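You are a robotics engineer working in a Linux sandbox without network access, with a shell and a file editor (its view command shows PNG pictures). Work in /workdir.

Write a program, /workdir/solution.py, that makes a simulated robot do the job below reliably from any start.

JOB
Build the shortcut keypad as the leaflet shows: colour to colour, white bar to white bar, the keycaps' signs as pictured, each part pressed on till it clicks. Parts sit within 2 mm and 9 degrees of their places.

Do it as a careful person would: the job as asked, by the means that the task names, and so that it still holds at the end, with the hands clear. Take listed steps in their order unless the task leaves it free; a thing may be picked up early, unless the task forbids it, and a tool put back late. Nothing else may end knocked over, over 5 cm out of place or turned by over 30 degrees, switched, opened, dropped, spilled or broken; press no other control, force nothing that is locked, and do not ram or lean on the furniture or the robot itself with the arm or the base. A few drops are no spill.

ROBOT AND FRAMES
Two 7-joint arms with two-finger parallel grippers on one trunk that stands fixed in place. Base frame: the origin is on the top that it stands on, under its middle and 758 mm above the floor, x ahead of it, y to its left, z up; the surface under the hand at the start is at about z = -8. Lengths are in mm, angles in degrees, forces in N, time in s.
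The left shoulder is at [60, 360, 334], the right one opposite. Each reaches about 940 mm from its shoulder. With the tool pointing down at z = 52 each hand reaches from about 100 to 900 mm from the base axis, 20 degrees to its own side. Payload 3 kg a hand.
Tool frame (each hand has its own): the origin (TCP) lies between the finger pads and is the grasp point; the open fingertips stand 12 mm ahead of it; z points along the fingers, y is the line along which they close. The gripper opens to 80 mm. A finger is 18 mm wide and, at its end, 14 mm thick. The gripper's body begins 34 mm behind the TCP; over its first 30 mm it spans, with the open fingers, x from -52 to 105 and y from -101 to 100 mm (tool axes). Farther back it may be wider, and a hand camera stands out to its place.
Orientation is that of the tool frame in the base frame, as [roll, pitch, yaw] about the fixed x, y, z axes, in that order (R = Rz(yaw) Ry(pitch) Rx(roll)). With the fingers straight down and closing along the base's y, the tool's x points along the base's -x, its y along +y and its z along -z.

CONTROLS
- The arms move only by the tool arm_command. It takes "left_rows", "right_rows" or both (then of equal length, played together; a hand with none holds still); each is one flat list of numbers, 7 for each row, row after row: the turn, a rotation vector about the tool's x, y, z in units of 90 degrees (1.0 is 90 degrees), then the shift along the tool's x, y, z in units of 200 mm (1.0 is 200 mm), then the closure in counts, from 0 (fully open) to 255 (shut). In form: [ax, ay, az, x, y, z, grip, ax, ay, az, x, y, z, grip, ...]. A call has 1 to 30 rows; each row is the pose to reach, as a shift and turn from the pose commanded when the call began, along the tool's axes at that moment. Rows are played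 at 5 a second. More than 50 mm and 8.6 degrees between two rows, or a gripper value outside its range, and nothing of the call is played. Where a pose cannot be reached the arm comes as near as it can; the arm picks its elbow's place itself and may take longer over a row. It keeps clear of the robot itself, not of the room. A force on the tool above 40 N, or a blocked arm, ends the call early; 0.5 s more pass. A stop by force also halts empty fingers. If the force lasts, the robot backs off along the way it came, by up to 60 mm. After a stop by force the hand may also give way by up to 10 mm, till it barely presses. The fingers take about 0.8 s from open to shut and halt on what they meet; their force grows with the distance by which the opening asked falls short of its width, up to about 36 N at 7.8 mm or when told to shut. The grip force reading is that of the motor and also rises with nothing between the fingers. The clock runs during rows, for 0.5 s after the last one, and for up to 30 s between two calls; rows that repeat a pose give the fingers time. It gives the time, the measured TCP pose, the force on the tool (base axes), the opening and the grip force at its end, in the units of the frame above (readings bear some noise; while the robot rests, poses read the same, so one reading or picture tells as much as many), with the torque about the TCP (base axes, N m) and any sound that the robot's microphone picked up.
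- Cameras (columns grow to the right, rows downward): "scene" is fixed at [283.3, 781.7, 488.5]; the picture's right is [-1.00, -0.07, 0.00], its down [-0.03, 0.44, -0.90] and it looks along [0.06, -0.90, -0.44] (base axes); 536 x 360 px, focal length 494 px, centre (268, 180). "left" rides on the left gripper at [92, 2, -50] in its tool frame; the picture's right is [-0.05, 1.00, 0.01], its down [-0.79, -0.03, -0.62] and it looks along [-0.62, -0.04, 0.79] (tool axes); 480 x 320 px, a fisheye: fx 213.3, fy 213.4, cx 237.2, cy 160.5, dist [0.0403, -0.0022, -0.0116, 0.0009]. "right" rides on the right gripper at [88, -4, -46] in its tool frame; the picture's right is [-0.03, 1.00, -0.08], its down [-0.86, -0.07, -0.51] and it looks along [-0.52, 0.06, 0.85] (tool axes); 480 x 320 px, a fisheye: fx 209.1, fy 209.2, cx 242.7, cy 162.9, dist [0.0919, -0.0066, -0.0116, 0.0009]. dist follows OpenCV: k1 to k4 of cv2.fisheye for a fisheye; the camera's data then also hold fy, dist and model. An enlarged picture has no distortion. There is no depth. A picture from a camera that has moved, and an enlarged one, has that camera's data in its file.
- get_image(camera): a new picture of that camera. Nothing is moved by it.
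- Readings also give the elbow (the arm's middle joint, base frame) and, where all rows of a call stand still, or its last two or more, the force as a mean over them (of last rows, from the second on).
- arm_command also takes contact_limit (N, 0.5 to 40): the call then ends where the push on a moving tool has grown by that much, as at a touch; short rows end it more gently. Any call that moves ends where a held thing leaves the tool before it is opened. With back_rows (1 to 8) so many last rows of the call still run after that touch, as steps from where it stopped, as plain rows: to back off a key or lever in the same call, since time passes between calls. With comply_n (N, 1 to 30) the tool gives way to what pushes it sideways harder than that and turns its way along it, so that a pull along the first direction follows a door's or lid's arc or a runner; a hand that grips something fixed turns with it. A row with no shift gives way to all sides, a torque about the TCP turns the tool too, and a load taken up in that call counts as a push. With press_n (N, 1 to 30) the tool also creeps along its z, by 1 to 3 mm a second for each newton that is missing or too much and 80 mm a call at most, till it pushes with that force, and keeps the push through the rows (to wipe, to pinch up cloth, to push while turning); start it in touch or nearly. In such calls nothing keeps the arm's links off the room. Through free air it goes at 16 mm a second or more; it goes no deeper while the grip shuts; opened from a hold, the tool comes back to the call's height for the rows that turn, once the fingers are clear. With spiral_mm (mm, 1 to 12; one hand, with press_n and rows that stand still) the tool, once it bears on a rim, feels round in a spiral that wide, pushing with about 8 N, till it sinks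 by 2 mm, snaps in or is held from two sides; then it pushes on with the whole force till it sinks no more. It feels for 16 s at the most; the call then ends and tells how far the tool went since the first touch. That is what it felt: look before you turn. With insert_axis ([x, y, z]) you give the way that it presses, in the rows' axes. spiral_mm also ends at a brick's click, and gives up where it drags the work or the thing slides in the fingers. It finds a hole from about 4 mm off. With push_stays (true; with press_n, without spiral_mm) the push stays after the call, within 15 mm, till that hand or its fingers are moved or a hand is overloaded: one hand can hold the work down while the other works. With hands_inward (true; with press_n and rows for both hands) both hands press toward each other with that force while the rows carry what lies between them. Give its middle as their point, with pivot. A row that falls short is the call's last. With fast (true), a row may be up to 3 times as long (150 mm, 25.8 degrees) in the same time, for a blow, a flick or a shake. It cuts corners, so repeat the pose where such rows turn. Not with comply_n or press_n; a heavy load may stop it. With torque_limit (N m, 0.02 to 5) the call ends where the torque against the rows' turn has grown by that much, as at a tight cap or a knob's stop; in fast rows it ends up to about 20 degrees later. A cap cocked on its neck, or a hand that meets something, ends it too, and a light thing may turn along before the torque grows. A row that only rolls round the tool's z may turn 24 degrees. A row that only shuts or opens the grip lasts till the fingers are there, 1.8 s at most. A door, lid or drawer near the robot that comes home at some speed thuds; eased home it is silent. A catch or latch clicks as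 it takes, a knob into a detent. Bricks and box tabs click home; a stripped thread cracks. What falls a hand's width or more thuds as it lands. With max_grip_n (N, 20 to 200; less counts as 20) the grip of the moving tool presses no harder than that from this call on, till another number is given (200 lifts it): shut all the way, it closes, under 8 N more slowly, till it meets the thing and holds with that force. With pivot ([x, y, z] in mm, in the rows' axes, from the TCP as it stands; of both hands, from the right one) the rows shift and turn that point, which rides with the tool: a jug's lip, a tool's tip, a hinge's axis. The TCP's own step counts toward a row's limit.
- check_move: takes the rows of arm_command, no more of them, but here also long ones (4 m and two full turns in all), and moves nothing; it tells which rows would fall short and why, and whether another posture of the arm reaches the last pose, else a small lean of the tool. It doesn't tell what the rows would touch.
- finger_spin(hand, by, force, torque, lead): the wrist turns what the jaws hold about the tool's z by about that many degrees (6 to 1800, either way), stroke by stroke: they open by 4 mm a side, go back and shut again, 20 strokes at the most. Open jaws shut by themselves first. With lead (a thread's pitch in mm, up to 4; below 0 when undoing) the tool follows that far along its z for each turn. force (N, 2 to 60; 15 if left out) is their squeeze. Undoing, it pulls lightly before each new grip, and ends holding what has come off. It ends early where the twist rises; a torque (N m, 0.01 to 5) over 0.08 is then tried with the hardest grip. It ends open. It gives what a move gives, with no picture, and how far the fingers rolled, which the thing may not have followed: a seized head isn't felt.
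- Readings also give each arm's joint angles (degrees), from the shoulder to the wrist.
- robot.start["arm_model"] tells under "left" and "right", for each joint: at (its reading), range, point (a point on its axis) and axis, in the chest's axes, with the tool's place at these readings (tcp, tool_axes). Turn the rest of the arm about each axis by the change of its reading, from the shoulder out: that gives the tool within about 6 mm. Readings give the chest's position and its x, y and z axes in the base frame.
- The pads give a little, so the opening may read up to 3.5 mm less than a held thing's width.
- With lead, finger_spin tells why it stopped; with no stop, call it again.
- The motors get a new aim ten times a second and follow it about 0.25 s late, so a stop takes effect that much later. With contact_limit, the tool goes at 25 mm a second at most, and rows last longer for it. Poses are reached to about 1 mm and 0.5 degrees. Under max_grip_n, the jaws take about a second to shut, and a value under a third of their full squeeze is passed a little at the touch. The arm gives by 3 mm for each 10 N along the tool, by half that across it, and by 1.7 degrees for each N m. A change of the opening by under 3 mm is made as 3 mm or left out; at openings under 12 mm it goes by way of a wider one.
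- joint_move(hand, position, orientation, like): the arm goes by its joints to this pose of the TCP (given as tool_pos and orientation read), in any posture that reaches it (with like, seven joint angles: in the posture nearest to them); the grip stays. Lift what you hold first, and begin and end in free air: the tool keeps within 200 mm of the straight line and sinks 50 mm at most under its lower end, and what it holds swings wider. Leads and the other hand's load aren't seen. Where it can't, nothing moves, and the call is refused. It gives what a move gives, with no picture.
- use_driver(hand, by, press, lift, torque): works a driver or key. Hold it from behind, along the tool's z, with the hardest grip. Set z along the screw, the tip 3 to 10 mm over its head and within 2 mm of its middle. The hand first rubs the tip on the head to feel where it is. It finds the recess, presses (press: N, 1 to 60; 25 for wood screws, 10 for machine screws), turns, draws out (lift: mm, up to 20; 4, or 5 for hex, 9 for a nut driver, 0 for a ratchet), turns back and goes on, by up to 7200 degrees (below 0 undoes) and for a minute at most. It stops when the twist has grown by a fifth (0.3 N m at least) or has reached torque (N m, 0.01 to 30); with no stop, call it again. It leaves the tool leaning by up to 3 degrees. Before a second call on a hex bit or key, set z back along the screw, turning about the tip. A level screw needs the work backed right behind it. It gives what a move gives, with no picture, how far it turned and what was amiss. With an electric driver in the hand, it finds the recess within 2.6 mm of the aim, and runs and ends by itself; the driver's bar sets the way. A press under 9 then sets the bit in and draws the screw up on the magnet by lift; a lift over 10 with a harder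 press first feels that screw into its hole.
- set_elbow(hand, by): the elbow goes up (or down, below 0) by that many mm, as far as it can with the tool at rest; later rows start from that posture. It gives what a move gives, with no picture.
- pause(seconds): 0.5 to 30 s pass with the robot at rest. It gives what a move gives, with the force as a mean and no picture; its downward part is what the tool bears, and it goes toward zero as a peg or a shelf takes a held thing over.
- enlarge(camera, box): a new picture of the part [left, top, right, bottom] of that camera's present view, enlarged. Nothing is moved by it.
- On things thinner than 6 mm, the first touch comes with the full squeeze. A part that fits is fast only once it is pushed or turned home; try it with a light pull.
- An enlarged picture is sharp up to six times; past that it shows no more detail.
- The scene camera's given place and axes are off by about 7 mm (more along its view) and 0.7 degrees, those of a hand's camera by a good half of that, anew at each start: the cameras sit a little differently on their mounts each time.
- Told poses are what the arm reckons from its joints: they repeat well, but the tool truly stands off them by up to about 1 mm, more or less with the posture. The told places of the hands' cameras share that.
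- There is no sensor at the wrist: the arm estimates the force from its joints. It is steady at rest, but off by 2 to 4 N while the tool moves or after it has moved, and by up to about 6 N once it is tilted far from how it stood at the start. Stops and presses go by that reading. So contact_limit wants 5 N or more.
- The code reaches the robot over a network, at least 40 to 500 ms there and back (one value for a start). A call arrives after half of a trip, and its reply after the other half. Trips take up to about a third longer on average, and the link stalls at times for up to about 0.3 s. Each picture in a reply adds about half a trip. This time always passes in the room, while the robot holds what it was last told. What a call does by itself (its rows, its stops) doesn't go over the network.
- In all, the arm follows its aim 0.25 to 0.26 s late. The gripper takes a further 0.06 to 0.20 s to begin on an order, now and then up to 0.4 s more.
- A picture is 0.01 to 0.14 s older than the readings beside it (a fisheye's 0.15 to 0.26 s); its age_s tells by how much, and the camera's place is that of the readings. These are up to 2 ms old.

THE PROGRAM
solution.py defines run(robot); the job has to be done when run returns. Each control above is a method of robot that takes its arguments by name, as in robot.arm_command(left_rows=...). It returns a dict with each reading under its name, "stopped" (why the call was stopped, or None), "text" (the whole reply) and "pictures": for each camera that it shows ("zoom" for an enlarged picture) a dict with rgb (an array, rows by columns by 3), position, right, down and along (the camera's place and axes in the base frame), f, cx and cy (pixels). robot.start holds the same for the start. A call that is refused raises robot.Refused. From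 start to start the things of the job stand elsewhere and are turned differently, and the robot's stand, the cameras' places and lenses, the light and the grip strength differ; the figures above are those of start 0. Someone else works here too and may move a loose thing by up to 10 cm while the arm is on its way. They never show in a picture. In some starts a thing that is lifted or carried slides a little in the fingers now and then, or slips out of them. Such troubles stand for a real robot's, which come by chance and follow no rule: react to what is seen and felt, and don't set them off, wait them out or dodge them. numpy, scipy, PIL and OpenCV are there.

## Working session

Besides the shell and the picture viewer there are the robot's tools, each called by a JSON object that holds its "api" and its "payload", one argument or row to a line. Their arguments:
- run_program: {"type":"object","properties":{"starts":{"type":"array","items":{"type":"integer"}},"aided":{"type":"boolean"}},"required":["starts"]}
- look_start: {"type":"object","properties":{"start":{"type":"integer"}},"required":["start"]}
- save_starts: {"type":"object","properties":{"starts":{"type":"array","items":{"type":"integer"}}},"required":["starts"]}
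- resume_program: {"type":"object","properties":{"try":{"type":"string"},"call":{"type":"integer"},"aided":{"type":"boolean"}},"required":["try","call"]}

Start 0 reads:
clock: 0.0
left_tool_pos: [573.3, 152.2, 338.5]
left_orientation: [180.0, 0.0, -179.9]
left_wrist_force: [0.0, 0.0, 0.0]
left_wrist_torque: [0.0, 0.0, 0.0]
left_finger_gap: 80.0
left_gripper_force: 0.0
left_joint angles: [17.2, 0.8, 4.9, 116.6, -0.1, 62.6, 22.2]
left_elbow: [140.9, 328.1, 648.9]
right_tool_pos: [439.6, -346.8, 272.8]
right_orientation: [180.0, 0.0, -179.9]
right_wrist_force: [0.0, 0.0, 0.0]
right_wrist_torque: [0.0, 0.0, 0.0]
right_finger_gap: 80.0
right_gripper_force: 0.1
right_joint angles: [-0.4, -25.2, 2.4, 153.9, 1.3, 51.4, 0.9]
right_elbow: [-0.2, -356.1, 654.8]
chest position: [0.1, -0.1, 334.0]
chest axes: [[1.0, 0.0004, 0.0], [-0.0004, 1.0, 0.0], [0.0, 0.0, 1.0]]
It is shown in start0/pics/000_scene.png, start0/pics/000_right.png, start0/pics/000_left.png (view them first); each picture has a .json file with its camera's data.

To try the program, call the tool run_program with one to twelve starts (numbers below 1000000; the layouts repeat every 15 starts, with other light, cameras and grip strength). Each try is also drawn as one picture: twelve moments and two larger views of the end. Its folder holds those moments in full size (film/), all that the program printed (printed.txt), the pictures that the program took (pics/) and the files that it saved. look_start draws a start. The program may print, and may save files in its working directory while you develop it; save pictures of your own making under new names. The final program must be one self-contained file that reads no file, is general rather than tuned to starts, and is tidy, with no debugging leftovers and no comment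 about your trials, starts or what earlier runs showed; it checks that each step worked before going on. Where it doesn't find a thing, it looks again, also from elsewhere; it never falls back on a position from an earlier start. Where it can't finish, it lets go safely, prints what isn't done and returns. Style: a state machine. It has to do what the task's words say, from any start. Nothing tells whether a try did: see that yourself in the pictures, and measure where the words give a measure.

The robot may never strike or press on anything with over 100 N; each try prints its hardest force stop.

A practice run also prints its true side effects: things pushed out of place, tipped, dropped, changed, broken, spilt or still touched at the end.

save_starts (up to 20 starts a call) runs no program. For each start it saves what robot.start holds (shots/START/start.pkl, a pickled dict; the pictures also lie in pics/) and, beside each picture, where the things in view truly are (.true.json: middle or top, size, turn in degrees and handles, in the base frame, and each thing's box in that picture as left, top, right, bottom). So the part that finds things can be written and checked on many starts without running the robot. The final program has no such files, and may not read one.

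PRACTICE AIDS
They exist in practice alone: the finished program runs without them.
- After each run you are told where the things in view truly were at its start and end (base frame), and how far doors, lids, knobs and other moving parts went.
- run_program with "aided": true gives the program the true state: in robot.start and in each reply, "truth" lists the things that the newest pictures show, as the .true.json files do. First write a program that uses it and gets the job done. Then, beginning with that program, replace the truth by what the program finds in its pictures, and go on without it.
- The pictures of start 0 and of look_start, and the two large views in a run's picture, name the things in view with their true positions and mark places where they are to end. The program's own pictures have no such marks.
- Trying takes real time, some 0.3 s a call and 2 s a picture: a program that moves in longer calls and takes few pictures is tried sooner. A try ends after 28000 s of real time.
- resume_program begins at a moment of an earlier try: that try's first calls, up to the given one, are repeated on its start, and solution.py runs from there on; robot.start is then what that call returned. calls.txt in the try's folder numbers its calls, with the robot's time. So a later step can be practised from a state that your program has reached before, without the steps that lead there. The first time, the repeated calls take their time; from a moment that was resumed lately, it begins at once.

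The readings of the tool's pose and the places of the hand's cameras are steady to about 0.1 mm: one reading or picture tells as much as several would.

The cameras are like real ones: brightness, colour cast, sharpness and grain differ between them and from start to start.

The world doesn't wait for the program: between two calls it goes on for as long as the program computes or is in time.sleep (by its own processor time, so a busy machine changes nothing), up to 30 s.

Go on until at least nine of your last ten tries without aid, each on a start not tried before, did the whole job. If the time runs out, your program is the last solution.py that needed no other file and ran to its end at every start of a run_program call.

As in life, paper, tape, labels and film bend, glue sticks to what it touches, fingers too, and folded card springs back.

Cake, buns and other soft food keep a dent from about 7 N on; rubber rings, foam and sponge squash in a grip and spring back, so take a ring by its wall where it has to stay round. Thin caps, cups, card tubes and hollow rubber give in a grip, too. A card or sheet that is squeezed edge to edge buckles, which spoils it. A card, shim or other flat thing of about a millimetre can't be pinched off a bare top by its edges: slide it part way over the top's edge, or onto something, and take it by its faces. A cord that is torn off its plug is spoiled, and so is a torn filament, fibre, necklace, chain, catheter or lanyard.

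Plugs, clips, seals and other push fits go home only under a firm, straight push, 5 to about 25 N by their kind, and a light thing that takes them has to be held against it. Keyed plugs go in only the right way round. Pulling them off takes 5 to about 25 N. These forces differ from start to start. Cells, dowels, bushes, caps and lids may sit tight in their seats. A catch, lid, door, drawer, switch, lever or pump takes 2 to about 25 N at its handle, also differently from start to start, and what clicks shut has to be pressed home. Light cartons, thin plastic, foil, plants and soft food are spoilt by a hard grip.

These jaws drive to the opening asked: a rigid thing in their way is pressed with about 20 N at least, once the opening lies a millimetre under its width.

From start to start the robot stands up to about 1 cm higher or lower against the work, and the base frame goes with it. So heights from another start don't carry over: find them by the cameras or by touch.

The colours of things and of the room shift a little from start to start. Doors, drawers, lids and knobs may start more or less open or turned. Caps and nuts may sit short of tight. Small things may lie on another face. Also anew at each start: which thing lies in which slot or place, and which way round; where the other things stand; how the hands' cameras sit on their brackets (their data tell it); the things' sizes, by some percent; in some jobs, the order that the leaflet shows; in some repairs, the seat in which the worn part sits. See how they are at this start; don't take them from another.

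```bash
cd /workdir && ls -laR . | head -50 && for f in start0/pics/*.json; do echo $f; cat $f; echo; done; nproc; free -g; python -c "import cv2, scipy, numpy; print(cv2.__version__, scipy.__version__, numpy.__version__)"
```

```text
.:
total 16
drwxr-xr-x  4 agent agent 4096 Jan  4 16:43 .
drwxr-xr-x 22 root  root  4096 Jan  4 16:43 ..
drwxr-xr-x  2 agent agent 4096 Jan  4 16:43 pics
drwxr-xr-x  3 agent agent 4096 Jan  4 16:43 start0

./pics:
total 8
drwxr-xr-x 2 agent agent 4096 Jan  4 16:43 .
drwxr-xr-x 4 agent agent 4096 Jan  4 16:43 ..

./start0:
total 12
drwxr-xr-x 3 agent agent 4096 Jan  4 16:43 .
drwxr-xr-x 4 agent agent 4096 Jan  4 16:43 ..
drwxr-xr-x 2 agent agent 4096 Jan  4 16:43 pics

./start0/pics:
total 688
drwxr-xr-x 2 agent agent   4096 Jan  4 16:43 .
drwxr-xr-x 3 agent agent   4096 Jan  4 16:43 ..
-rw-r--r-- 1 agent agent    273 Jan  1  1970 000_left.json
-rw-r--r-- 1 agent agent 188014 Jan  1  1970 000_left.png
-rw-r--r-- 1 agent agent    272 Jan  1  1970 000_right.json
-rw-r--r-- 1 agent agent 201481 Jan  1  1970 000_right.png
-rw-r--r-- 1 agent agent    195 Jan  1  1970 000_scene.json
-rw-r--r-- 1 agent agent 287937 Jan  1  1970 000_scene.png
start0/pics/000_left.json
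{"position": [482.0, 154.6, 389.3], "right": [0.0469, 0.9988, -0.0131], "down": [0.7856, -0.0287, 0.6181], "along": [0.6169, -0.0392, -0.786], "f": 213.3, "cx": 237.2, "cy": 160.5, "fy": 213.4, "dist": [0.0403, -0.0022, -0.0116, 0.0009], "model": "fisheye", "age_s": 0.222}
start0/pics/000_right.json
{"position": [350.8, -352.1, 319.0], "right": [0.0257, 0.9962, 0.0835], "down": [0.8559, -0.0651, 0.513], "along": [0.5165, 0.0584, -0.8543], "f": 209.1, "cx": 242.7, "cy": 162.9, "fy": 209.2, "dist": [0.0919, -0.0066, -0.0116, 0.0009], "model": "fisheye", "age_s": 0.218}
start0/pics/000_scene.json
{"position": [283.3, 781.7, 488.5], "right": [-0.9977, -0.0681, 0.0], "down": [-0.0298, 0.4369, -0.899], "along": [0.0612, -0.8969, -0.4379], "f": 494.5, "cx": 268.0, "cy": 180.0, "age_s": 0.044}
2
               total        used        free      shared  buff/cache   available
Mem:               3           0           3           0           0           3
Swap:              0           0           0
4.12.0 1.16.1 2.3.5
```

View /workdir/start0/pics/000_scene.png

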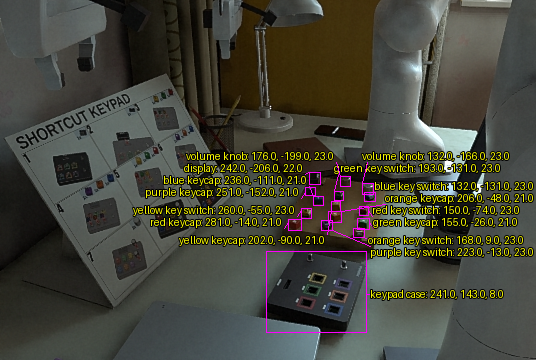

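View /workdir/start0/pics/000_right.png

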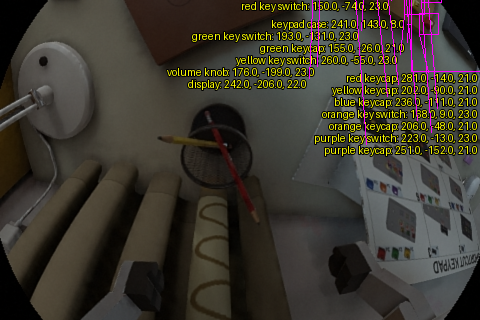

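View /workdir/start0/pics/000_left.png

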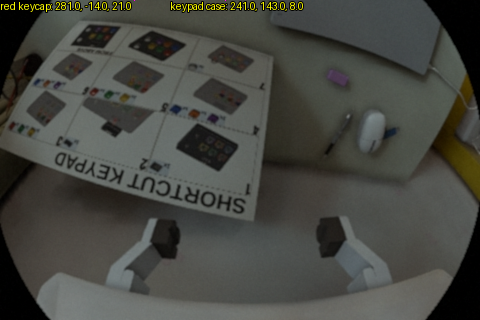

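{"api": "save_starts", "payload": {
  "starts": [0,1,2,3,4,5,6,7,8,9,10,11,12,13,14]
}}

```text
shots/0: start.pkl, pics/000_scene.true.json, pics/000_right.true.json, pics/000_left.true.json
shots/1: start.pkl, pics/000_scene.true.json, pics/000_right.true.json, pics/000_left.true.json
shots/2: start.pkl, pics/000_scene.true.json, pics/000_right.true.json, pics/000_left.true.json
shots/3: start.pkl, pics/000_scene.true.json, pics/000_right.true.json, pics/000_left.true.json
shots/4: start.pkl, pics/000_scene.true.json, pics/000_right.true.json, pics/000_left.true.json
shots/5: start.pkl, pics/000_scene.true.json, pics/000_right.true.json, pics/000_left.true.json
shots/6: start.pkl, pics/000_scene.true.json, pics/000_right.true.json, pics/000_left.true.json
shots/7: start.pkl, pics/000_scene.true.json, pics/000_right.true.json, pics/000_left.true.json
shots/8: start.pkl, pics/000_scene.true.json, pics/000_right.true.json, pics/000_left.true.json
shots/9: start.pkl, pics/000_scene.true.json, pics/000_right.true.json, pics/000_left.true.json
shots/10: start.pkl, pics/000_scene.true.json, pics/000_right.true.json, pics/000_left.true.json
shots/11: start.pkl, pics/000_scene.true.json, pics/000_right.true.json, pics/000_left.true.json
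shots/12: start.pkl, pics/000_scene.true.json, pics/000_right.true.json, pics/000_left.true.json
shots/13: start.pkl, pics/000_scene.true.json, pics/000_right.true.json, pics/000_left.true.json
shots/14: start.pkl, pics/000_scene.true.json, pics/000_right.true.json, pics/000_left.true.json
```

```bash
cd /workdir && ls shots/0 shots/0/pics && cat shots/0/pics/000_scene.true.json && python -c "
import pickle
d=pickle.load(open('shots/0/start.pkl','rb'))
for k,v in d.items():
    if k=='pictures':
        for c,p in v.items(): print(c,{a:(b.shape if hasattr(b,'shape') and a=='rgb' else b) for a,b in p.items()})
    else: print(k,repr(v))
"
```

```text
shots/0:
pics
start.pkl

shots/0/pics:
000_left.json
000_left.png
000_left.true.json
000_right.json
000_right.png
000_right.true.json
000_scene.json
000_scene.png
000_scene.true.json
{"time_s": 0.0, "things": [{"name": "keypad case", "centre": [241.0, 143.0, 8.0], "size": [147.0, 121.0, 32.0], "yaw": -107.0, "tilt": 0, "foot_top_z": [-8.0, 24.0], "box": [266, 251, 366, 332]}, {"name": "red key switch", "centre": [150.0, -74.0, 23.0], "size": [15.0, 15.0, 15.0], "yaw": -109.0, "tilt": 0, "foot_top_z": [15.0, 30.0], "box": [359, 206, 368, 215]}, {"name": "red keycap", "centre": [281.0, -14.0, 21.0], "size": [18.0, 18.0, 11.0], "yaw": -119.0, "tilt": 0, "foot_top_z": [15.0, 26.0], "box": [288, 219, 301, 230]}, {"name": "green key switch", "centre": [193.0, -131.0, 23.0], "size": [15.0, 15.0, 15.0], "yaw": 162.0, "tilt": 0, "foot_top_z": [15.0, 30.0], "box": [334, 191, 343, 200]}, {"name": "green keycap", "centre": [155.0, -26.0, 21.0], "size": [18.0, 18.0, 11.0], "yaw": -110.0, "tilt": 0, "foot_top_z": [15.0, 26.0], "box": [357, 218, 369, 229]}, {"name": "yellow key switch", "centre": [260.0, -55.0, 23.0], "size": [15.0, 15.0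, 15.0], "yaw": 73.0, "tilt": 0, "foot_top_z": [15.0, 30.0], "box": [301, 208, 311, 218]}, {"name": "yellow keycap", "centre": [202.0, -90.0, 21.0], "size": [18.0, 18.0, 11.0], "yaw": -6.0, "tilt": 0, "foot_top_z": [15.0, 26.0], "box": [331, 201, 340, 211]}, {"name": "blue key switch", "centre": [132.0, -131.0, 23.0], "size": [15.0, 15.0, 15.0], "yaw": 36.0, "tilt": 0, "foot_top_z": [15.0, 30.0], "box": [364, 192, 375, 201]}, {"name": "blue keycap", "centre": [236.0, -111.0, 21.0], "size": [18.0, 18.0, 11.0], "yaw": -83.0, "tilt": 0, "foot_top_z": [15.0, 26.0], "box": [313, 196, 323, 205]}, {"name": "orange key switch", "centre": [168.0, 9.0, 23.0], "size": [15.0, 15.0, 15.0], "yaw": 7.0, "tilt": 0, "foot_top_z": [15.0, 30.0], "box": [353, 228, 364, 237]}, {"name": "orange keycap", "centre": [206.0, -48.0, 21.0], "size": [18.0, 18.0, 11.0], "yaw": -53.0, "tilt": 0, "foot_top_z": [15.0, 26.0], "box": [328, 211, 341, 222]}, {"name": "purple key switch", "centre": [223.0, -13.0, 23.0], "size": [15.0, 15.0, 15.0], "yaw": 19.0, "tilt": 0, "foot_top_z": [15.0, 30.0], "box": [321, 220, 332, 230]}, {"name": "purple keycap", "centre": [251.0, -152.0, 21.0], "size": [18.0, 18.0, 11.0], "yaw": -170.0, "tilt": 0, "foot_top_z": [15.0, 26.0], "box": [305, 187, 315, 195]}, {"name": "volume knob", "centre": [132.0, -166.0, 23.0], "size": [21.0, 21.0, 16.0], "yaw": 83.0, "tilt": 0, "foot_top_z": [15.0, 31.0], "box": [362, 183, 373, 194]}, {"name": "volume knob", "centre": [176.0, -199.0, 23.0], "size": [21.0, 21.0, 16.0], "yaw": -13.0, "tilt": 0, "foot_top_z": [15.0, 31.0], "box": [340, 176, 350, 186]}, {"name": "display", "centre": [242.0, -206.0, 22.0], "size": [41.0, 20.0, 15.0], "yaw": 84.0, "tilt": 0, "foot_top_z": [15.0, 30.0], "box": [309, 172, 320, 184]}]}stopped None
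text 'clock: 0.0\nleft_tool_pos: [573.3, 152.2, 338.5]\nleft_orientation: [180.0, 0.0, -179.9]\nleft_wrist_force: [0.0, 0.0, 0.0]\nleft_wrist_torque: [0.0, 0.0, 0.0]\nleft_finger_gap: 80.0\nleft_gripper_force: 0.0\nleft_joint angles: [17.2, 0.8, 4.9, 116.6, -0.1, 62.6, 22.2]\nleft_elbow: [140.9, 328.1, 648.9]\nright_tool_pos: [439.6, -346.8, 272.8]\nright_orientation: [180.0, 0.0, -179.9]\nright_wrist_force: [0.0, 0.0, 0.0]\nright_wrist_torque: [0.0, 0.0, 0.0]\nright_finger_gap: 80.0\nright_gripper_force: 0.1\nright_joint angles: [-0.4, -25.2, 2.4, 153.9, 1.3, 51.4, 0.9]\nright_elbow: [-0.2, -356.1, 654.8]\nchest position: [0.1, -0.1, 334.0]\nchest axes: [[1.0, 0.0004, 0.0], [-0.0004, 1.0, 0.0], [0.0, 0.0, 1.0]]'
clock 0.0
left_tool_pos [573.3, 152.2, 338.5]
left_orientation [180.0, 0.0, -179.9]
left_wrist_force [0.0, 0.0, 0.0]
left_wrist_torque [0.0, 0.0, 0.0]
left_finger_gap 80.0
left_gripper_force 0.0
left_joint angles [17.2, 0.8, 4.9, 116.6, -0.1, 62.6, 22.2]
left_elbow [140.9, 328.1, 648.9]
right_tool_pos [439.6, -346.8, 272.8]
right_orientation [180.0, 0.0, -179.9]
right_wrist_force [0.0, 0.0, 0.0]
right_wrist_torque [0.0, 0.0, 0.0]
right_finger_gap 80.0
right_gripper_force 0.1
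right_joint angles [-0.4, -25.2, 2.4, 153.9, 1.3, 51.4, 0.9]
right_elbow [-0.2, -356.1, 654.8]
chest position [0.1, -0.1, 334.0]
chest axes [[1.0, 0.0004, 0.0], [-0.0004, 1.0, 0.0], [0.0, 0.0, 1.0]]
scene {'position': array([283.3, 781.7, 488.5]), 'right': array([-0.9977, -0.0681,  0.    ]), 'down': array([-0.0298,  0.4369, -0.899 ]), 'along': array([ 0.0612, -0.8969, -0.4379]), 'f': 494.5, 'cx': 268.0, 'cy': 180.0, 'age_s': 0.044, 'rgb': (360, 536, 3)}
right {'position': array([ 350.8, -352.1,  319. ]), 'right': array([0.0257, 0.9962, 0.0835]), 'down': array([ 0.8559, -0.0651,  0.513 ]), 'along': array([ 0.5165,  0.0584, -0.8543]), 'f': 209.1, 'cx': 242.7, 'cy': 162.9, 'fy': 209.2, 'dist': array([ 0.0919, -0.0066, -0.0116,  0.0009]), 'model': 'fisheye', 'age_s': 0.218, 'rgb': (320, 480, 3)}
left {'position': array([482. , 154.6, 389.3]), 'right': array([ 0.0469,  0.9988, -0.0131]), 'down': array([ 0.7856, -0.0287,  0.6181]), 'along': array([ 0.6169, -0.0392, -0.786 ]), 'f': 213.3, 'cx': 237.2, 'cy': 160.5, 'fy': 213.4, 'dist': array([ 0.0403, -0.0022, -0.0116,  0.0009]), 'model': 'fisheye', 'age_s': 0.222, 'rgb': (320, 480, 3)}
arm_model {'left': {'at': [17.16, 0.82, 4.94, 116.57, -0.09, 62.62, 22.17], 'range': [[-164.0, 164.0], [-99.0, 99.0], [-164.0, 164.0], [6.0, 174.0], [-164.0, 164.0], [-33.0, 179.0], [-209.0, 119.0]], 'point': [[60.0, 360.0, 0.0], [60.0, 360.0, 0.0], [64.3, 358.7, 316.0], [140.7, 327.6, 314.8], [491.8, 184.9, 211.5], [491.8, 184.9, 211.5], [573.3, 151.8, 104.5]], 'axis': [[0.0, 0.0, -1.0], [0.2951, 0.9555, 0.0], [-0.0136, 0.0042, -0.9999], [0.3763, 0.9265, -0.0012], [-0.8225, 0.3346, 0.4598], [0.377, 0.9262, 0.0002], [-0.0001, -0.0002, 1.0]], 'slides': [False, False, False, False, False, False, False], 'tcp': [573.3, 151.8, 4.5], 'tool_axes': [[-1.0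, -0.0005, -0.0001], [-0.0005, 1.0, 0.0002], [0.0001, 0.0002, -1.0]]}, 'right': {'at': [-0.39, -25.25, 2.39, 153.85, 1.3, 51.36, 0.88], 'range': [[-164.0, 164.0], [-99.0, 99.0], [-164.0, 164.0], [6.0, 174.0], [-164.0, 164.0], [-33.0, 179.0], [-209.0, 119.0]], 'point': [[60.0, -360.0, 0.0], [60.0, -360.0, 0.0], [-74.8, -359.1, 285.8], [-0.2, -356.2, 321.0], [351.2, -348.4, 145.8], [351.2, -348.4, 145.8], [439.2, -346.9, 38.8]], 'axis': [[0.0, 0.0, 1.0], [0.0068, 1.0, 0.0], [-0.4265, 0.0029, 0.9045], [-0.0309, 0.9994, -0.0178], [0.7812, 0.0131, -0.6241], [-0.0168, 0.9999, -0.0001], [0.0004, -0.0001, -1.0]], 'slides': [False, False, False, False, False, False, False], 'tcp': [439.3, -346.9, -61.2], 'tool_axes': [[-1.0, -0.0014, -0.0004], [-0.0014, 1.0, -0.0001], [0.0004, -0.0001, -1.0]]}}
```

```bash
cd /workdir && mkdir -p v && python -c "
import cv2,numpy as np
ims=[cv2.imread(f'shots/{i}/pics/000_scene.png') for i in range(15)]
for i,im in enumerate(ims): cv2.putText(im,str(i),(5,25),0,0.8,(0,255,255),2)
cv2.imwrite('v/a.png',np.vstack([np.hstack(ims[i*3:i*3+3]) for i in range(3)]))
cv2.imwrite('v/b.png',np.vstack([np.hstack(ims[i*3:i*3+3]) for i in range(3,5)]))
"
```

```text
(no output)
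```

View /workdir/v/a.png

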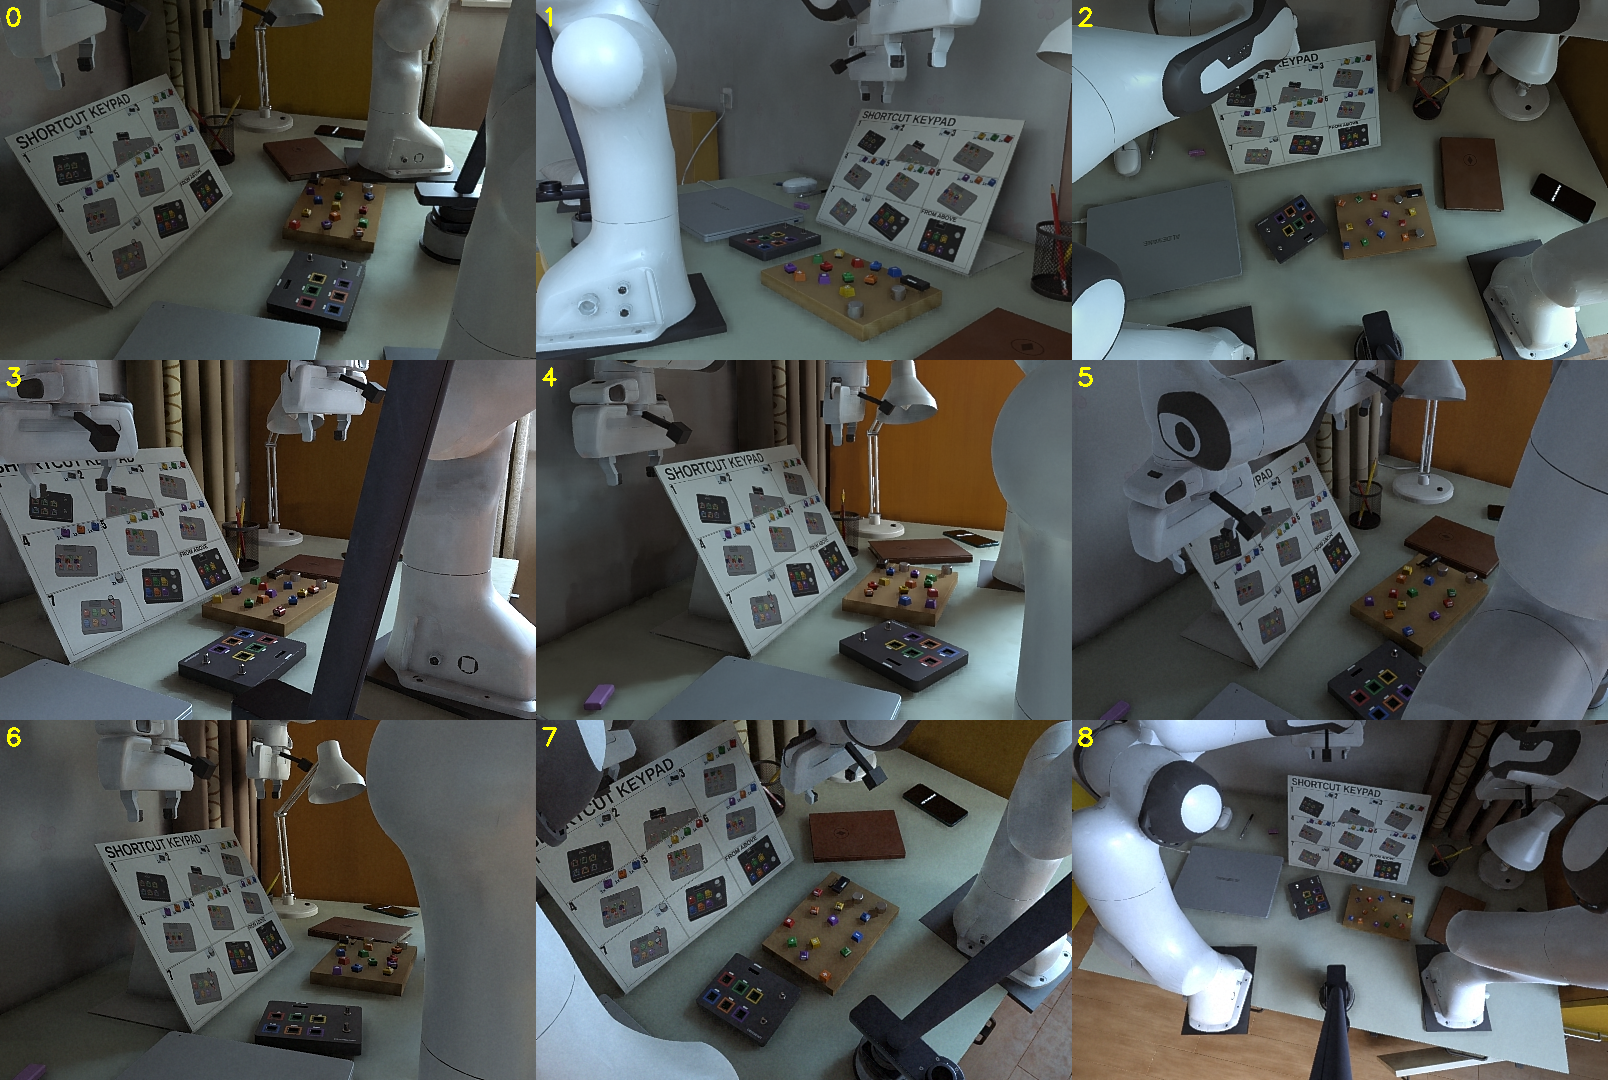

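View /workdir/v/b.png

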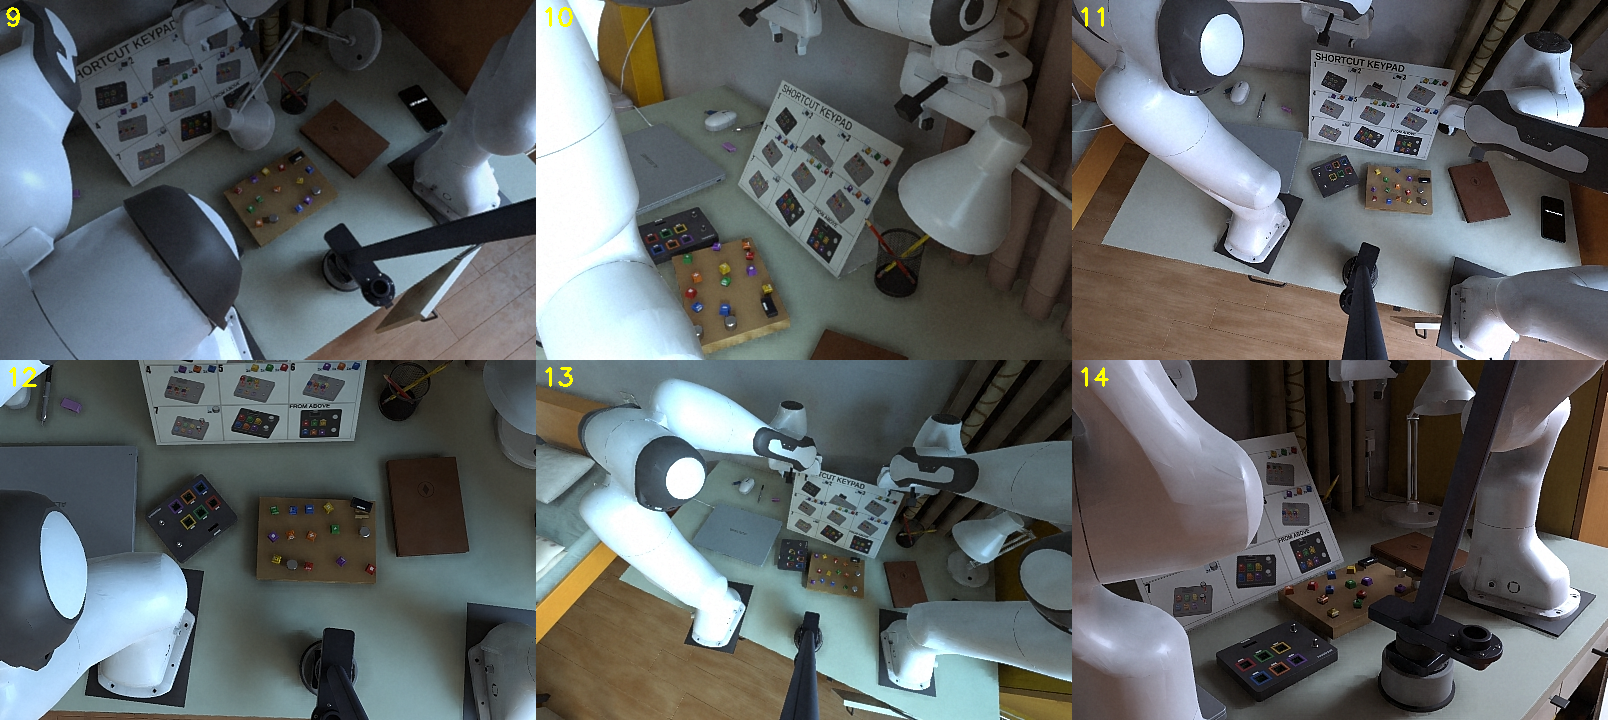

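```bash
cd /workdir && python -c "
import json,pickle,numpy as np
for i in range(15):
    T={}
    for c in ('scene','left','right'):
        for t in json.load(open(f'shots/{i}/pics/000_{c}.true.json'))['things']:
            T[(t['name'],tuple(t['centre']))]=t
    d=pickle.load(open(f'shots/{i}/start.pkl','rb'))
    P=np.array([t['centre'] for t in T.values() if t['name']!='keypad case'])
    c=[t for t in T.values() if t['name']=='keypad case']
    di=[t for t in T.values() if t['name']=='display']
    print(i,len(T),[(t['centre'],t['size'],t['yaw'],t['foot_top_z']) for t in c],P.min(0),P.max(0),[(t['centre'],t['yaw'],t['size']) for t in di], set(t['tilt'] for t in T.values()))
    D=np.linalg.norm(P[:,None,:2]-P[None,:,:2],axis=2)+np.eye(len(P))*1000
    print('    mind',D.min().round(),'L',d['left_tool_pos'],d['left_orientation'],'R',d['right_tool_pos'],d['right_orientation'], set((t['name'].split()[-1],tuple(t['size'])) for t in T.values()))
    print('    ',d['left_joint angles'],d['right_joint angles'],d['chest position'], [ (c,p['rgb'].shape,p['f']) for c,p in d['pictures'].items()])
"
```

```text
0 16 [([241.0, 143.0, 8.0], [147.0, 121.0, 32.0], -107.0, [-8.0, 24.0])] [ 132. -206.   21.] [281.   9.  23.] [([242.0, -206.0, 22.0], 84.0, [41.0, 20.0, 15.0])] {0}
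    mind 35.0 L [573.3, 152.2, 338.5] [180.0, 0.0, -179.9] R [439.6, -346.8, 272.8] [180.0, 0.0, -179.9] {('switch', (15.0, 15.0, 15.0)), ('display', (41.0, 20.0, 15.0)), ('keycap', (18.0, 18.0, 11.0)), ('case', (147.0, 121.0, 32.0)), ('knob', (21.0, 21.0, 16.0))}
     [17.2, 0.8, 4.9, 116.6, -0.1, 62.6, 22.2] [-0.4, -25.2, 2.4, 153.9, 1.3, 51.4, 0.9] [0.1, -0.1, 334.0] [('scene', (360, 536, 3), 494.5), ('right', (320, 480, 3), 209.1), ('left', (320, 480, 3), 213.3)]
1 16 [([321.0, -156.0, 6.0], [144.0, 119.0, 32.0], 20.0, [-9.0, 22.0])] [ 285. -510.   19.] [ 432. -315.   21.] [([432.0, -472.0, 21.0], 107.0, [40.0, 19.0, 14.0])] {0}
    mind 31.0 L [601.2, -42.1, 271.2] [-179.9, -0.1, -179.9] R [423.5, -461.8, 342.1] [-180.0, 0.0, -179.9] {('switch', (15.0, 15.0, 15.0)), ('case', (144.0, 119.0, 32.0)), ('knob', (20.0, 20.0, 15.0)), ('keycap', (17.0, 17.0, 11.0)), ('display', (40.0, 19.0, 14.0))}
     [37.8, 25.0, -1.4, 93.0, 0.8, 62.0, 36.2] [-16.0, -30.8, 0.3, 147.5, 0.2, 63.3, -15.8] [0.1, -0.0, 334.0] [('scene', (360, 536, 3), 494.5), ('right', (320, 480, 3), 225.5), ('left', (320, 480, 3), 213.8)]
2 16 [([318.0, 139.0, 8.0], [142.0, 117.0, 31.0], 113.0, [-7.0, 24.0])] [ 230. -177.   21.] [348.  18.  23.] [([333.0, -177.0, 22.0], 86.0, [40.0, 19.0, 14.0])] {0}
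    mind 36.0 L [533.3, 145.7, 341.5] [-180.0, 0.0, -179.9] R [559.9, -244.6, 314.0] [180.0, -0.1, 179.9] {('switch', (15.0, 15.0, 15.0)), ('knob', (20.0, 20.0, 15.0)), ('keycap', (17.0, 17.0, 11.0)), ('case', (142.0, 117.0, 31.0)), ('display', (40.0, 19.0, 14.0))}
     [19.0, -5.2, 5.2, 123.2, 0.5, 61.9, 24.0] [6.6, -4.7, 6.3, 126.9, 0.6, 57.9, 12.6] [0.0, 0.0, 334.1] [('scene', (360, 536, 3), 392.2), ('right', (320, 480, 3), 203.7), ('left', (320, 480, 3), 206.8)]
3 16 [([260.0, -185.0, 9.0], [146.0, 121.0, 32.0], 100.0, [-7.0, 25.0])] [ 308. -480.   22.] [ 451. -291.   24.] [([447.0, -469.0, 23.0], 100.0, [41.0, 19.0, 15.0])] {0}
    mind 30.0 L [480.1, -68.9, 235.9] [-180.0, 0.0, 180.0] R [332.2, -465.1, 304.0] [-180.0, -0.1, -180.0] {('knob', (20.0, 20.0, 16.0)), ('switch', (15.0, 15.0, 15.0)), ('keycap', (18.0, 18.0, 11.0)), ('case', (146.0, 121.0, 32.0)), ('display', (41.0, 19.0, 15.0))}
     [43.7, 14.9, 2.0, 113.7, -0.7, 51.4, 46.0] [4.5, -51.4, -24.8, 163.0, -20.8, 67.1, -3.2] [0.0, 0.0, 334.2] [('scene', (360, 536, 3), 494.5), ('right', (320, 480, 3), 195.2), ('left', (320, 480, 3), 200.1)]
4 16 [([246.0, 77.0, 16.0], [144.0, 119.0, 32.0], -30.0, [0.0, 32.0])] [ 217. -259.   28.] [346. -72.  31.] [([346.0, -249.0, 30.0], 92.0, [40.0, 19.0, 14.0])] {0}
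    mind 32.0 L [695.7, 70.6, 247.8] [180.0, 0.0, -179.9] R [461.6, -346.9, 280.8] [180.0, 0.0, 180.0] {('switch', (15.0, 15.0, 15.0)), ('case', (144.0, 119.0, 32.0)), ('knob', (20.0, 20.0, 15.0)), ('keycap', (17.0, 17.0, 11.0)), ('display', (40.0, 19.0, 14.0))}
     [25.1, 30.9, -0.7, 87.3, 0.4, 61.8, 24.3] [0.1, -21.7, 1.8, 149.5, 0.9, 52.2, 1.2] [0.1, 0.0, 333.9] [('scene', (360, 536, 3), 494.5), ('right', (320, 480, 3), 231.7), ('left', (320, 480, 3), 212.7)]
5 16 [([258.0, 177.0, 14.0], [148.0, 122.0, 32.0], -107.0, [-2.0, 30.0])] [ 227. -156.   27.] [370.  63.  29.] [([318.0, -156.0, 29.0], 76.0, [41.0, 20.0, 15.0])] {0}
    mind 33.0 L [515.7, 271.7, 240.9] [-180.0, 0.0, 180.0] R [548.7, -210.9, 287.2] [-180.0, 0.0, -180.0] {('switch', (15.0, 15.0, 15.0)), ('keycap', (18.0, 18.0, 11.0)), ('display', (41.0, 20.0, 15.0)), ('knob', (21.0, 21.0, 16.0)), ('case', (148.0, 122.0, 32.0))}
     [8.1, -6.9, 2.9, 141.3, 0.5, 45.6, 10.6] [11.0, -3.3, 5.9, 129.4, 0.4, 53.8, 16.7] [-0.0, -0.0, 333.9] [('scene', (360, 536, 3), 494.5), ('right', (320, 480, 3), 210.2), ('left', (320, 480, 3), 210.4)]
6 16 [([278.0, 112.0, 10.0], [140.0, 116.0, 31.0], -169.0, [-6.0, 25.0])] [ 201. -259.   22.] [319. -73.  24.] [([319.0, -252.0, 24.0], 104.0, [39.0, 19.0, 14.0])] {0}
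    mind 32.0 L [556.3, 62.9, 296.0] [180.0, 0.0, 180.0] R [553.6, -422.1, 325.0] [180.0, 0.0, 180.0] {('case', (140.0, 116.0, 31.0)), ('display', (39.0, 19.0, 14.0)), ('knob', (20.0, 20.0, 15.0)), ('keycap', (17.0, 17.0, 11.0)), ('switch', (15.0, 15.0, 14.0))}
     [26.9, 7.2, 4.2, 114.9, -0.6, 57.9, 31.3] [-7.8, -8.0, 0.6, 128.9, 0.1, 59.1, -7.2] [0.1, 0.1, 334.0] [('scene', (360, 536, 3), 494.5), ('right', (320, 480, 3), 196.3), ('left', (320, 480, 3), 207.1)]
7 16 [([237.0, 97.0, 14.0], [143.0, 119.0, 32.0], -164.0, [-2.0, 30.0])] [ 175. -208.   27.] [325. -23.  29.] [([307.0, -188.0, 28.0], 104.0, [40.0, 19.0, 14.0])] {0}
    mind 35.0 L [600.3, 137.9, 260.0] [-180.0, 0.0, -180.0] R [359.3, -198.8, 244.8] [180.0, -0.1, 180.0] {('switch', (15.0, 15.0, 15.0)), ('knob', (20.0, 20.0, 15.0)), ('keycap', (17.0, 17.0, 11.0)), ('case', (143.0, 119.0, 32.0)), ('display', (40.0, 19.0, 14.0))}
     [18.2, 10.5, 4.3, 116.1, -1.0, 53.3, 23.0] [22.3, -30.4, 6.6, 162.4, 4.5, 48.0, 24.9] [-0.2, 0.1, 334.2] [('scene', (360, 536, 3), 494.5), ('right', (320, 480, 3), 199.1), ('left', (320, 480, 3), 218.0)]Traceback (most recent call last):
  File "<string>", line 12, in <module>
    print(i,len(T),[(t['centre'],t['size'],t['yaw'],t['foot_top_z']) for t in c],P.min(0),P.max(0),[(t['centre'],t['yaw'],t['size']) for t in di], set(t['tilt'] for t in T.values()))
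                                                                                                                                                   ~~~^^^^^^^^^^^^^^^^^^^^^^^^^^^^^^^
  File "<string>", line 12, in <genexpr>
    print(i,len(T),[(t['centre'],t['size'],t['yaw'],t['foot_top_z']) for t in c],P.min(0),P.max(0),[(t['centre'],t['yaw'],t['size']) for t in di], set(t['tilt'] for t in T.values()))
                                                                                                                                                       ~^^^^^^^^
KeyError: 'tilt'
```

{"api": "look_start", "payload": {
  "start": 12
}}

```text
clock: 0.0
left_tool_pos: [472.0, 477.9, 285.6]
left_orientation: [180.0, -0.1, -180.0]
left_wrist_force: [0.0, 0.0, 0.0]
left_wrist_torque: [0.0, 0.0, 0.0]
left_finger_gap: 79.9
left_gripper_force: 0.0
left_joint angles: [-16.7, -17.2, 0.7, 144.5, 0.3, 52.7, -16.1]
left_elbow: [46.0, 355.0, 659.8]
right_tool_pos: [586.5, 77.9, 330.5]
right_orientation: [180.0, 0.0, -180.0]
right_wrist_force: [0.0, 0.0, 0.0]
right_wrist_torque: [0.0, 0.0, 0.0]
right_finger_gap: 79.9
right_gripper_force: 0.0
right_joint angles: [37.2, 24.7, 3.2, 84.6, -1.4, 70.7, 40.5]
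right_elbow: [222.0, -231.0, 587.0]
chest position: [-0.1, -0.0, 334.0]
chest axes: [[1.0, 0.0, 0.0], [0.0, 1.0, 0.0], [0.0, 0.0, 1.0]]
pictures: runs/002_start12/pics/000_scene.png, runs/002_start12/pics/000_right.png, runs/002_start12/pics/000_left.png
```

```bash
cd /workdir && cat > tab.py <<'E'
import json,pickle,numpy as np
for i in range(8,15):
    T={}
    for c in ('scene','left','right'):
        for t in json.load(open(f'shots/{i}/pics/000_{c}.true.json'))['things']:
            if 'tilt' not in t: print('   ??',t); continue
            T[(t['name'],tuple(t['centre']))]=t
    d=pickle.load(open(f'shots/{i}/start.pkl','rb'))
    P=np.array([t['centre'] for t in T.values() if t['name']!='keypad case'])
    c=[t for t in T.values() if t['name']=='keypad case']
    di=[t for t in T.values() if t['name']=='display']
    print(i,len(T),[(t['centre'],t['size'],t['yaw'],t['foot_top_z']) for t in c],P.min(0),P.max(0),[(t['centre'],t['yaw'],t['size']) for t in di], set(t['tilt'] for t in T.values()))
    D=np.linalg.norm(P[:,None,:2]-P[None,:,:2],axis=2)+np.eye(len(P))*1000
    print('    mind',D.min().round(),'L',d['left_tool_pos'],d['left_orientation'],'R',d['right_tool_pos'],d['right_orientation'])
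    print('    ',d['left_joint angles'],d['right_joint angles'],d['chest position'], d['arm_model']['left']['point'][0], [ (c,p['rgb'].shape,p['f']) for c,p in d['pictures'].items()])
E
python tab.py
```

```text
   ?? {'name': 'desk lamp switch', 'centre': [385.0, -619.0, 15.0], 'handles': [[385.0, -619.0, 17.0]], 'moves': 'slides', 'axis': [0.0, 0.0, -1.0], 'now': -0.0, 'shut_open': [0.0, 2.0]}
   ?? {'name': 'notebook cover', 'centre': [243.0, -410.0, 10.0], 'handles': [[209.0, -474.0, 10.0]], 'moves': 'turns', 'axis': [-0.88, 0.47, 0.0], 'pivot': [278.0, -345.0, 10.0], 'now': -0.0, 'shut_open': [0.0, 170.0], 'box': [354, 166, 414, 226]}
   ?? {'name': 'desk lamp switch', 'centre': [385.0, -619.0, 15.0], 'handles': [[385.0, -619.0, 17.0]], 'moves': 'slides', 'axis': [0.0, 0.0, -1.0], 'now': -0.0, 'shut_open': [0.0, 2.0]}
   ?? {'name': 'notebook cover', 'centre': [243.0, -410.0, 10.0], 'handles': [[209.0, -474.0, 10.0]], 'moves': 'turns', 'axis': [-0.88, 0.47, 0.0], 'pivot': [278.0, -345.0, 10.0], 'now': -0.0, 'shut_open': [0.0, 170.0], 'box': [29, -44, 68, 2]}
   ?? {'name': 'desk lamp switch', 'centre': [385.0, -619.0, 15.0], 'handles': [[385.0, -619.0, 17.0]], 'moves': 'slides', 'axis': [0.0, 0.0, -1.0], 'now': -0.0, 'shut_open': [0.0, 2.0], 'box': [135, 8, 148, 21]}
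   ?? {'name': 'notebook cover', 'centre': [243.0, -410.0, 10.0], 'handles': [[209.0, -474.0, 10.0]], 'moves': 'turns', 'axis': [-0.88, 0.47, 0.0], 'pivot': [278.0, -345.0, 10.0], 'now': -0.0, 'shut_open': [0.0, 170.0], 'box': [201, -94, 394, 21]}
8 14 [([333.0, 96.0, 8.0], [141.0, 117.0, 31.0], 19.0, [-7.0, 24.0])] [ 247. -533.   21.] [524. -60. 221.] [([305.0, -244.0, 23.0], 76.0, [40.0, 19.0, 14.0])] {0, 55}
    mind 16.0 L [647.5, 18.7, 325.7] [180.0, 0.0, 180.0] R [482.6, -481.8, 288.8] [-180.0, -0.1, -180.0]
     [25.7, 23.9, 5.5, 86.7, -2.4, 69.5, 31.5] [-18.0, -15.5, 1.9, 142.3, 0.6, 53.2, -16.6] [-0.1, -0.1, 333.9] [60.0, 360.0, 0.0] [('scene', (360, 536, 3), 276.3), ('right', (320, 480, 3), 213.2), ('left', (320, 480, 3), 196.8)]
9 16 [([212.0, 258.0, 7.0], [148.0, 123.0, 33.0], -162.0, [-9.0, 23.0])] [174. -72.  20.] [304. 115.  22.] [([293.0, -63.0, 22.0], 92.0, [42.0, 20.0, 15.0])] {0}
    mind 31.0 L [463.6, 410.2, 342.3] [180.0, 0.0, -180.0] R [484.9, -0.7, 316.1] [-180.0, 0.0, -179.9]
     [-7.4, -25.1, 0.3, 142.9, 0.1, 62.2, -7.2] [36.0, 2.4, 4.3, 118.0, -0.2, 59.6, 40.3] [0.0, -0.0, 333.9] [60.0, 360.0, 0.0] [('scene', (360, 536, 3), 398.9), ('right', (320, 480, 3), 217.0), ('left', (320, 480, 3), 207.3)]
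10 16 [([248.0, 107.0, 10.0], [143.0, 119.0, 32.0], -1.0, [-6.0, 26.0])] [ 181. -189.   23.] [347.   5.  25.] [([307.0, -189.0, 24.0], 79.0, [40.0, 19.0, 14.0])] {0}
    mind 32.0 L [572.3, 174.9, 342.2] [-179.9, -0.1, -179.8] R [580.5, -277.4, 325.3] [-180.0, 0.0, 180.0]
     [12.4, -0.9, 7.4, 118.1, 0.3, 62.8, 19.8] [3.4, -3.0, 5.6, 123.2, 0.4, 59.9, 8.7] [0.1, -0.0, 333.9] [60.0, 360.0, 0.0] [('scene', (360, 536, 3), 484.7), ('right', (320, 480, 3), 227.8), ('left', (320, 480, 3), 206.6)]
11 16 [([277.0, 193.0, 7.0], [139.0, 115.0, 31.0], 136.0, [-8.0, 22.0])] [ 240. -119.   19.] [367.  59.  21.] [([363.0, -101.0, 21.0], 109.0, [39.0, 18.0, 14.0])] {0}
    mind 32.0 L [567.9, 298.7, 305.4] [179.9, 0.0, 180.0] R [385.0, -142.8, 286.3] [-180.0, 0.0, -180.0]
     [4.5, -4.4, 2.4, 127.9, 0.1, 56.6, 6.7] [27.0, -24.4, 6.6, 150.9, 3.4, 53.5, 31.1] [-0.1, -0.2, 334.0] [60.0, 360.0, 0.0] [('scene', (360, 536, 3), 276.5), ('right', (320, 480, 3), 200.6), ('left', (320, 480, 3), 212.1)]
12 16 [([259.0, 300.0, 15.0], [145.0, 120.0, 32.0], 136.0, [-1.0, 31.0])] [186. -62.  27.] [321. 138.  30.] [([321.0, -32.0, 29.0], 78.0, [41.0, 19.0, 15.0])] {0}
    mind 31.0 L [472.0, 477.9, 285.6] [180.0, -0.1, -180.0] R [586.5, 77.9, 330.5] [180.0, 0.0, -180.0]
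     [-16.7, -17.2, 0.7, 144.5, 0.3, 52.7, -16.1] [37.2, 24.7, 3.2, 84.6, -1.4, 70.7, 40.5] [-0.1, -0.0, 334.0] [60.0, 360.0, 0.0] [('scene', (360, 536, 3), 486.3), ('right', (320, 480, 3), 220.2), ('left', (320, 480, 3), 199.8)]
13 16 [([325.0, 126.0, 10.0], [147.0, 121.0, 32.0], 5.0, [-6.0, 26.0])] [ 209. -160.   23.] [340.  21.  25.] [([340.0, -146.0, 25.0], 92.0, [41.0, 20.0, 15.0])] {0}
    mind 35.0 L [565.0, 157.3, 245.6] [180.0, 0.0, -180.0] R [501.2, -249.6, 287.8] [-180.0, 0.0, 179.9]
     [17.0, 5.4, 4.9, 125.5, -0.6, 49.2, 22.3] [7.6, -12.8, 6.3, 139.8, 1.8, 52.9, 12.8] [-0.1, 0.0, 334.2] [60.0, 360.0, 0.0] [('scene', (360, 536, 3), 217.2), ('right', (320, 480, 3), 208.9), ('left', (320, 480, 3), 231.6)]
14 16 [([187.0, 101.0, 11.0], [147.0, 122.0, 32.0], -95.0, [-5.0, 28.0])] [ 153. -230.   24.] [312. -26.  27.] [([280.0, -220.0, 26.0], 84.0, [41.0, 20.0, 15.0])] {0}
    mind 34.0 L [530.6, 97.8, 324.0] [180.0, 0.1, 180.0] R [426.8, -373.0, 346.5] [180.0, 0.0, -180.0]
     [23.2, -1.1, 6.0, 121.1, 0.0, 59.9, 29.1] [-2.6, -33.1, 0.5, 148.5, 0.3, 64.5, -2.3] [0.0, -0.0, 334.0] [60.0, 360.0, 0.0] [('scene', (360, 536, 3), 473.2), ('right', (320, 480, 3), 230.7), ('left', (320, 480, 3), 224.5)]
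```

View /workdir/runs/002_start12/pics/000_scene.png

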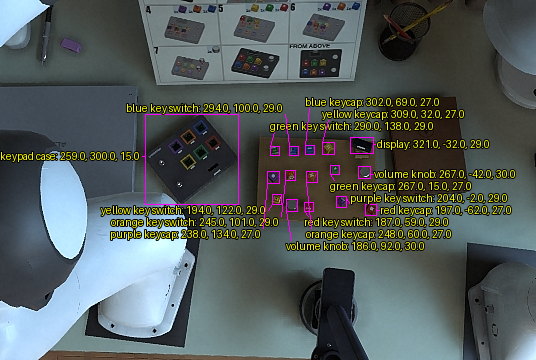

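```bash
cd /workdir && python - <<'E'
import json
T={}
for c in ('scene','left','right'):
    for t in json.load(open(f'shots/8/pics/000_{c}.true.json'))['things']:
        t.pop('box',None); T[t['name']]=t
for t in T.values(): print(t)
E
cat > solution.py <<'E'
import numpy as np, pickle
from scipy.spatial.transform import Rotation as Rot
def run(robot):
    s=robot.start
    print(dir(robot))
    r=robot.enlarge(camera='scene',box=[140,0,370,90])
    print(r['text']); print({k:(v if k!='rgb' else v.shape) for k,v in r['pictures']['zoom'].items()})
    r=robot.enlarge(camera='scene',box=[140,110,240,205])
    print(r['text']); print({k:(v if k!='rgb' else v.shape) for k,v in r['pictures']['zoom'].items()})
    r=robot.enlarge(camera='scene',box=[255,130,385,225])
    print(r['text']); print({k:(v if k!='rgb' else v.shape) for k,v in r['pictures']['zoom'].items()})
    r=robot.arm_command(right_rows=[0,0,0,0.2,0,0,0, 0,0,0,0.4,0,0,0, 0,0,0,0.6,0,0,0, 0,0,0,0.8,0,0,0, 0,0,0,1.0,0,0,0,0,0,0,1.2,0,0.1,0,0,0,0,1.3,0,0.3,0,0,0,0,1.3,0,0.5,0])
    print(r.keys(), r['pictures'].keys()); print(r['text'])
    r=robot.enlarge(camera='right',box=[120,20,360,220])
    print(r['text']); print({k:(v if k!='rgb' else v.shape) for k,v in r['pictures']['zoom'].items()})
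    r=robot.check_move(right_rows=[0,0,0,0,4,0,0])
    print(r)
    r=robot.get_image(camera='right')
    print(r['text'],r.keys())
    r=robot.pause(seconds=0.5)
    print(r['text'],r.keys())
E
```

```text
{'name': 'keypad case', 'centre': [333.0, 96.0, 8.0], 'size': [141.0, 117.0, 31.0], 'yaw': 19.0, 'tilt': 0, 'foot_top_z': [-7.0, 24.0]}
{'name': 'red keycap', 'centre': [315.0, -116.0, 21.0], 'size': [17.0, 17.0, 11.0], 'yaw': -61.0, 'tilt': 0, 'foot_top_z': [16.0, 26.0]}
{'name': 'green key switch', 'centre': [247.0, -200.0, 23.0], 'size': [15.0, 15.0, 15.0], 'yaw': 131.0, 'tilt': 0, 'foot_top_z': [16.0, 30.0]}
{'name': 'yellow key switch', 'centre': [278.0, -130.0, 23.0], 'size': [15.0, 15.0, 15.0], 'yaw': -50.0, 'tilt': 0, 'foot_top_z': [16.0, 30.0]}
{'name': 'yellow keycap', 'centre': [255.0, -245.0, 21.0], 'size': [17.0, 17.0, 11.0], 'yaw': 22.0, 'tilt': 0, 'foot_top_z': [16.0, 26.0]}
{'name': 'blue keycap', 'centre': [318.0, -155.0, 21.0], 'size': [17.0, 17.0, 11.0], 'yaw': -47.0, 'tilt': 0, 'foot_top_z': [16.0, 26.0]}
{'name': 'volume knob', 'centre': [329.0, -196.0, 23.0], 'size': [20.0, 20.0, 15.0], 'yaw': -121.0, 'tilt': 0, 'foot_top_z': [16.0, 31.0]}
{'name': 'display', 'centre': [305.0, -244.0, 23.0], 'size': [40.0, 19.0, 14.0], 'yaw': 76.0, 'tilt': 0, 'foot_top_z': [16.0, 30.0]}
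{'name': 'desk lamp', 'centre': [379.0, -533.0, 221.0], 'size': [170.0, 374.0, 456.0], 'yaw': -143.0, 'tilt': 0, 'foot_top_z': [-7.0, 449.0]}
{'name': 'pencil', 'centre': [453.0, -369.0, 67.0], 'size': [168.0, 8.0, 8.0], 'yaw': 82.0, 'tilt': 55, 'foot_top_z': [-4.0, 139.0]}
{'name': 'pen pot', 'centre': [454.0, -385.0, 41.0], 'size': [78.0, 78.0, 96.0], 'yaw': -92.0, 'tilt': 0, 'foot_top_z': [-7.0, 89.0]}
{'name': 'keypad leaflet', 'centre': [524.0, -60.0, 133.0], 'size': [442.0, 203.0, 279.0], 'yaw': -102.0, 'tilt': 0, 'foot_top_z': [-7.0, 272.0]}
{'name': 'desk lamp switch', 'centre': [385.0, -619.0, 15.0], 'handles': [[385.0, -619.0, 17.0]], 'moves': 'slides', 'axis': [0.0, 0.0, -1.0], 'now': -0.0, 'shut_open': [0.0, 2.0]}
{'name': 'notebook cover', 'centre': [243.0, -410.0, 10.0], 'handles': [[209.0, -474.0, 10.0]], 'moves': 'turns', 'axis': [-0.88, 0.47, 0.0], 'pivot': [278.0, -345.0, 10.0], 'now': -0.0, 'shut_open': [0.0, 170.0]}
```

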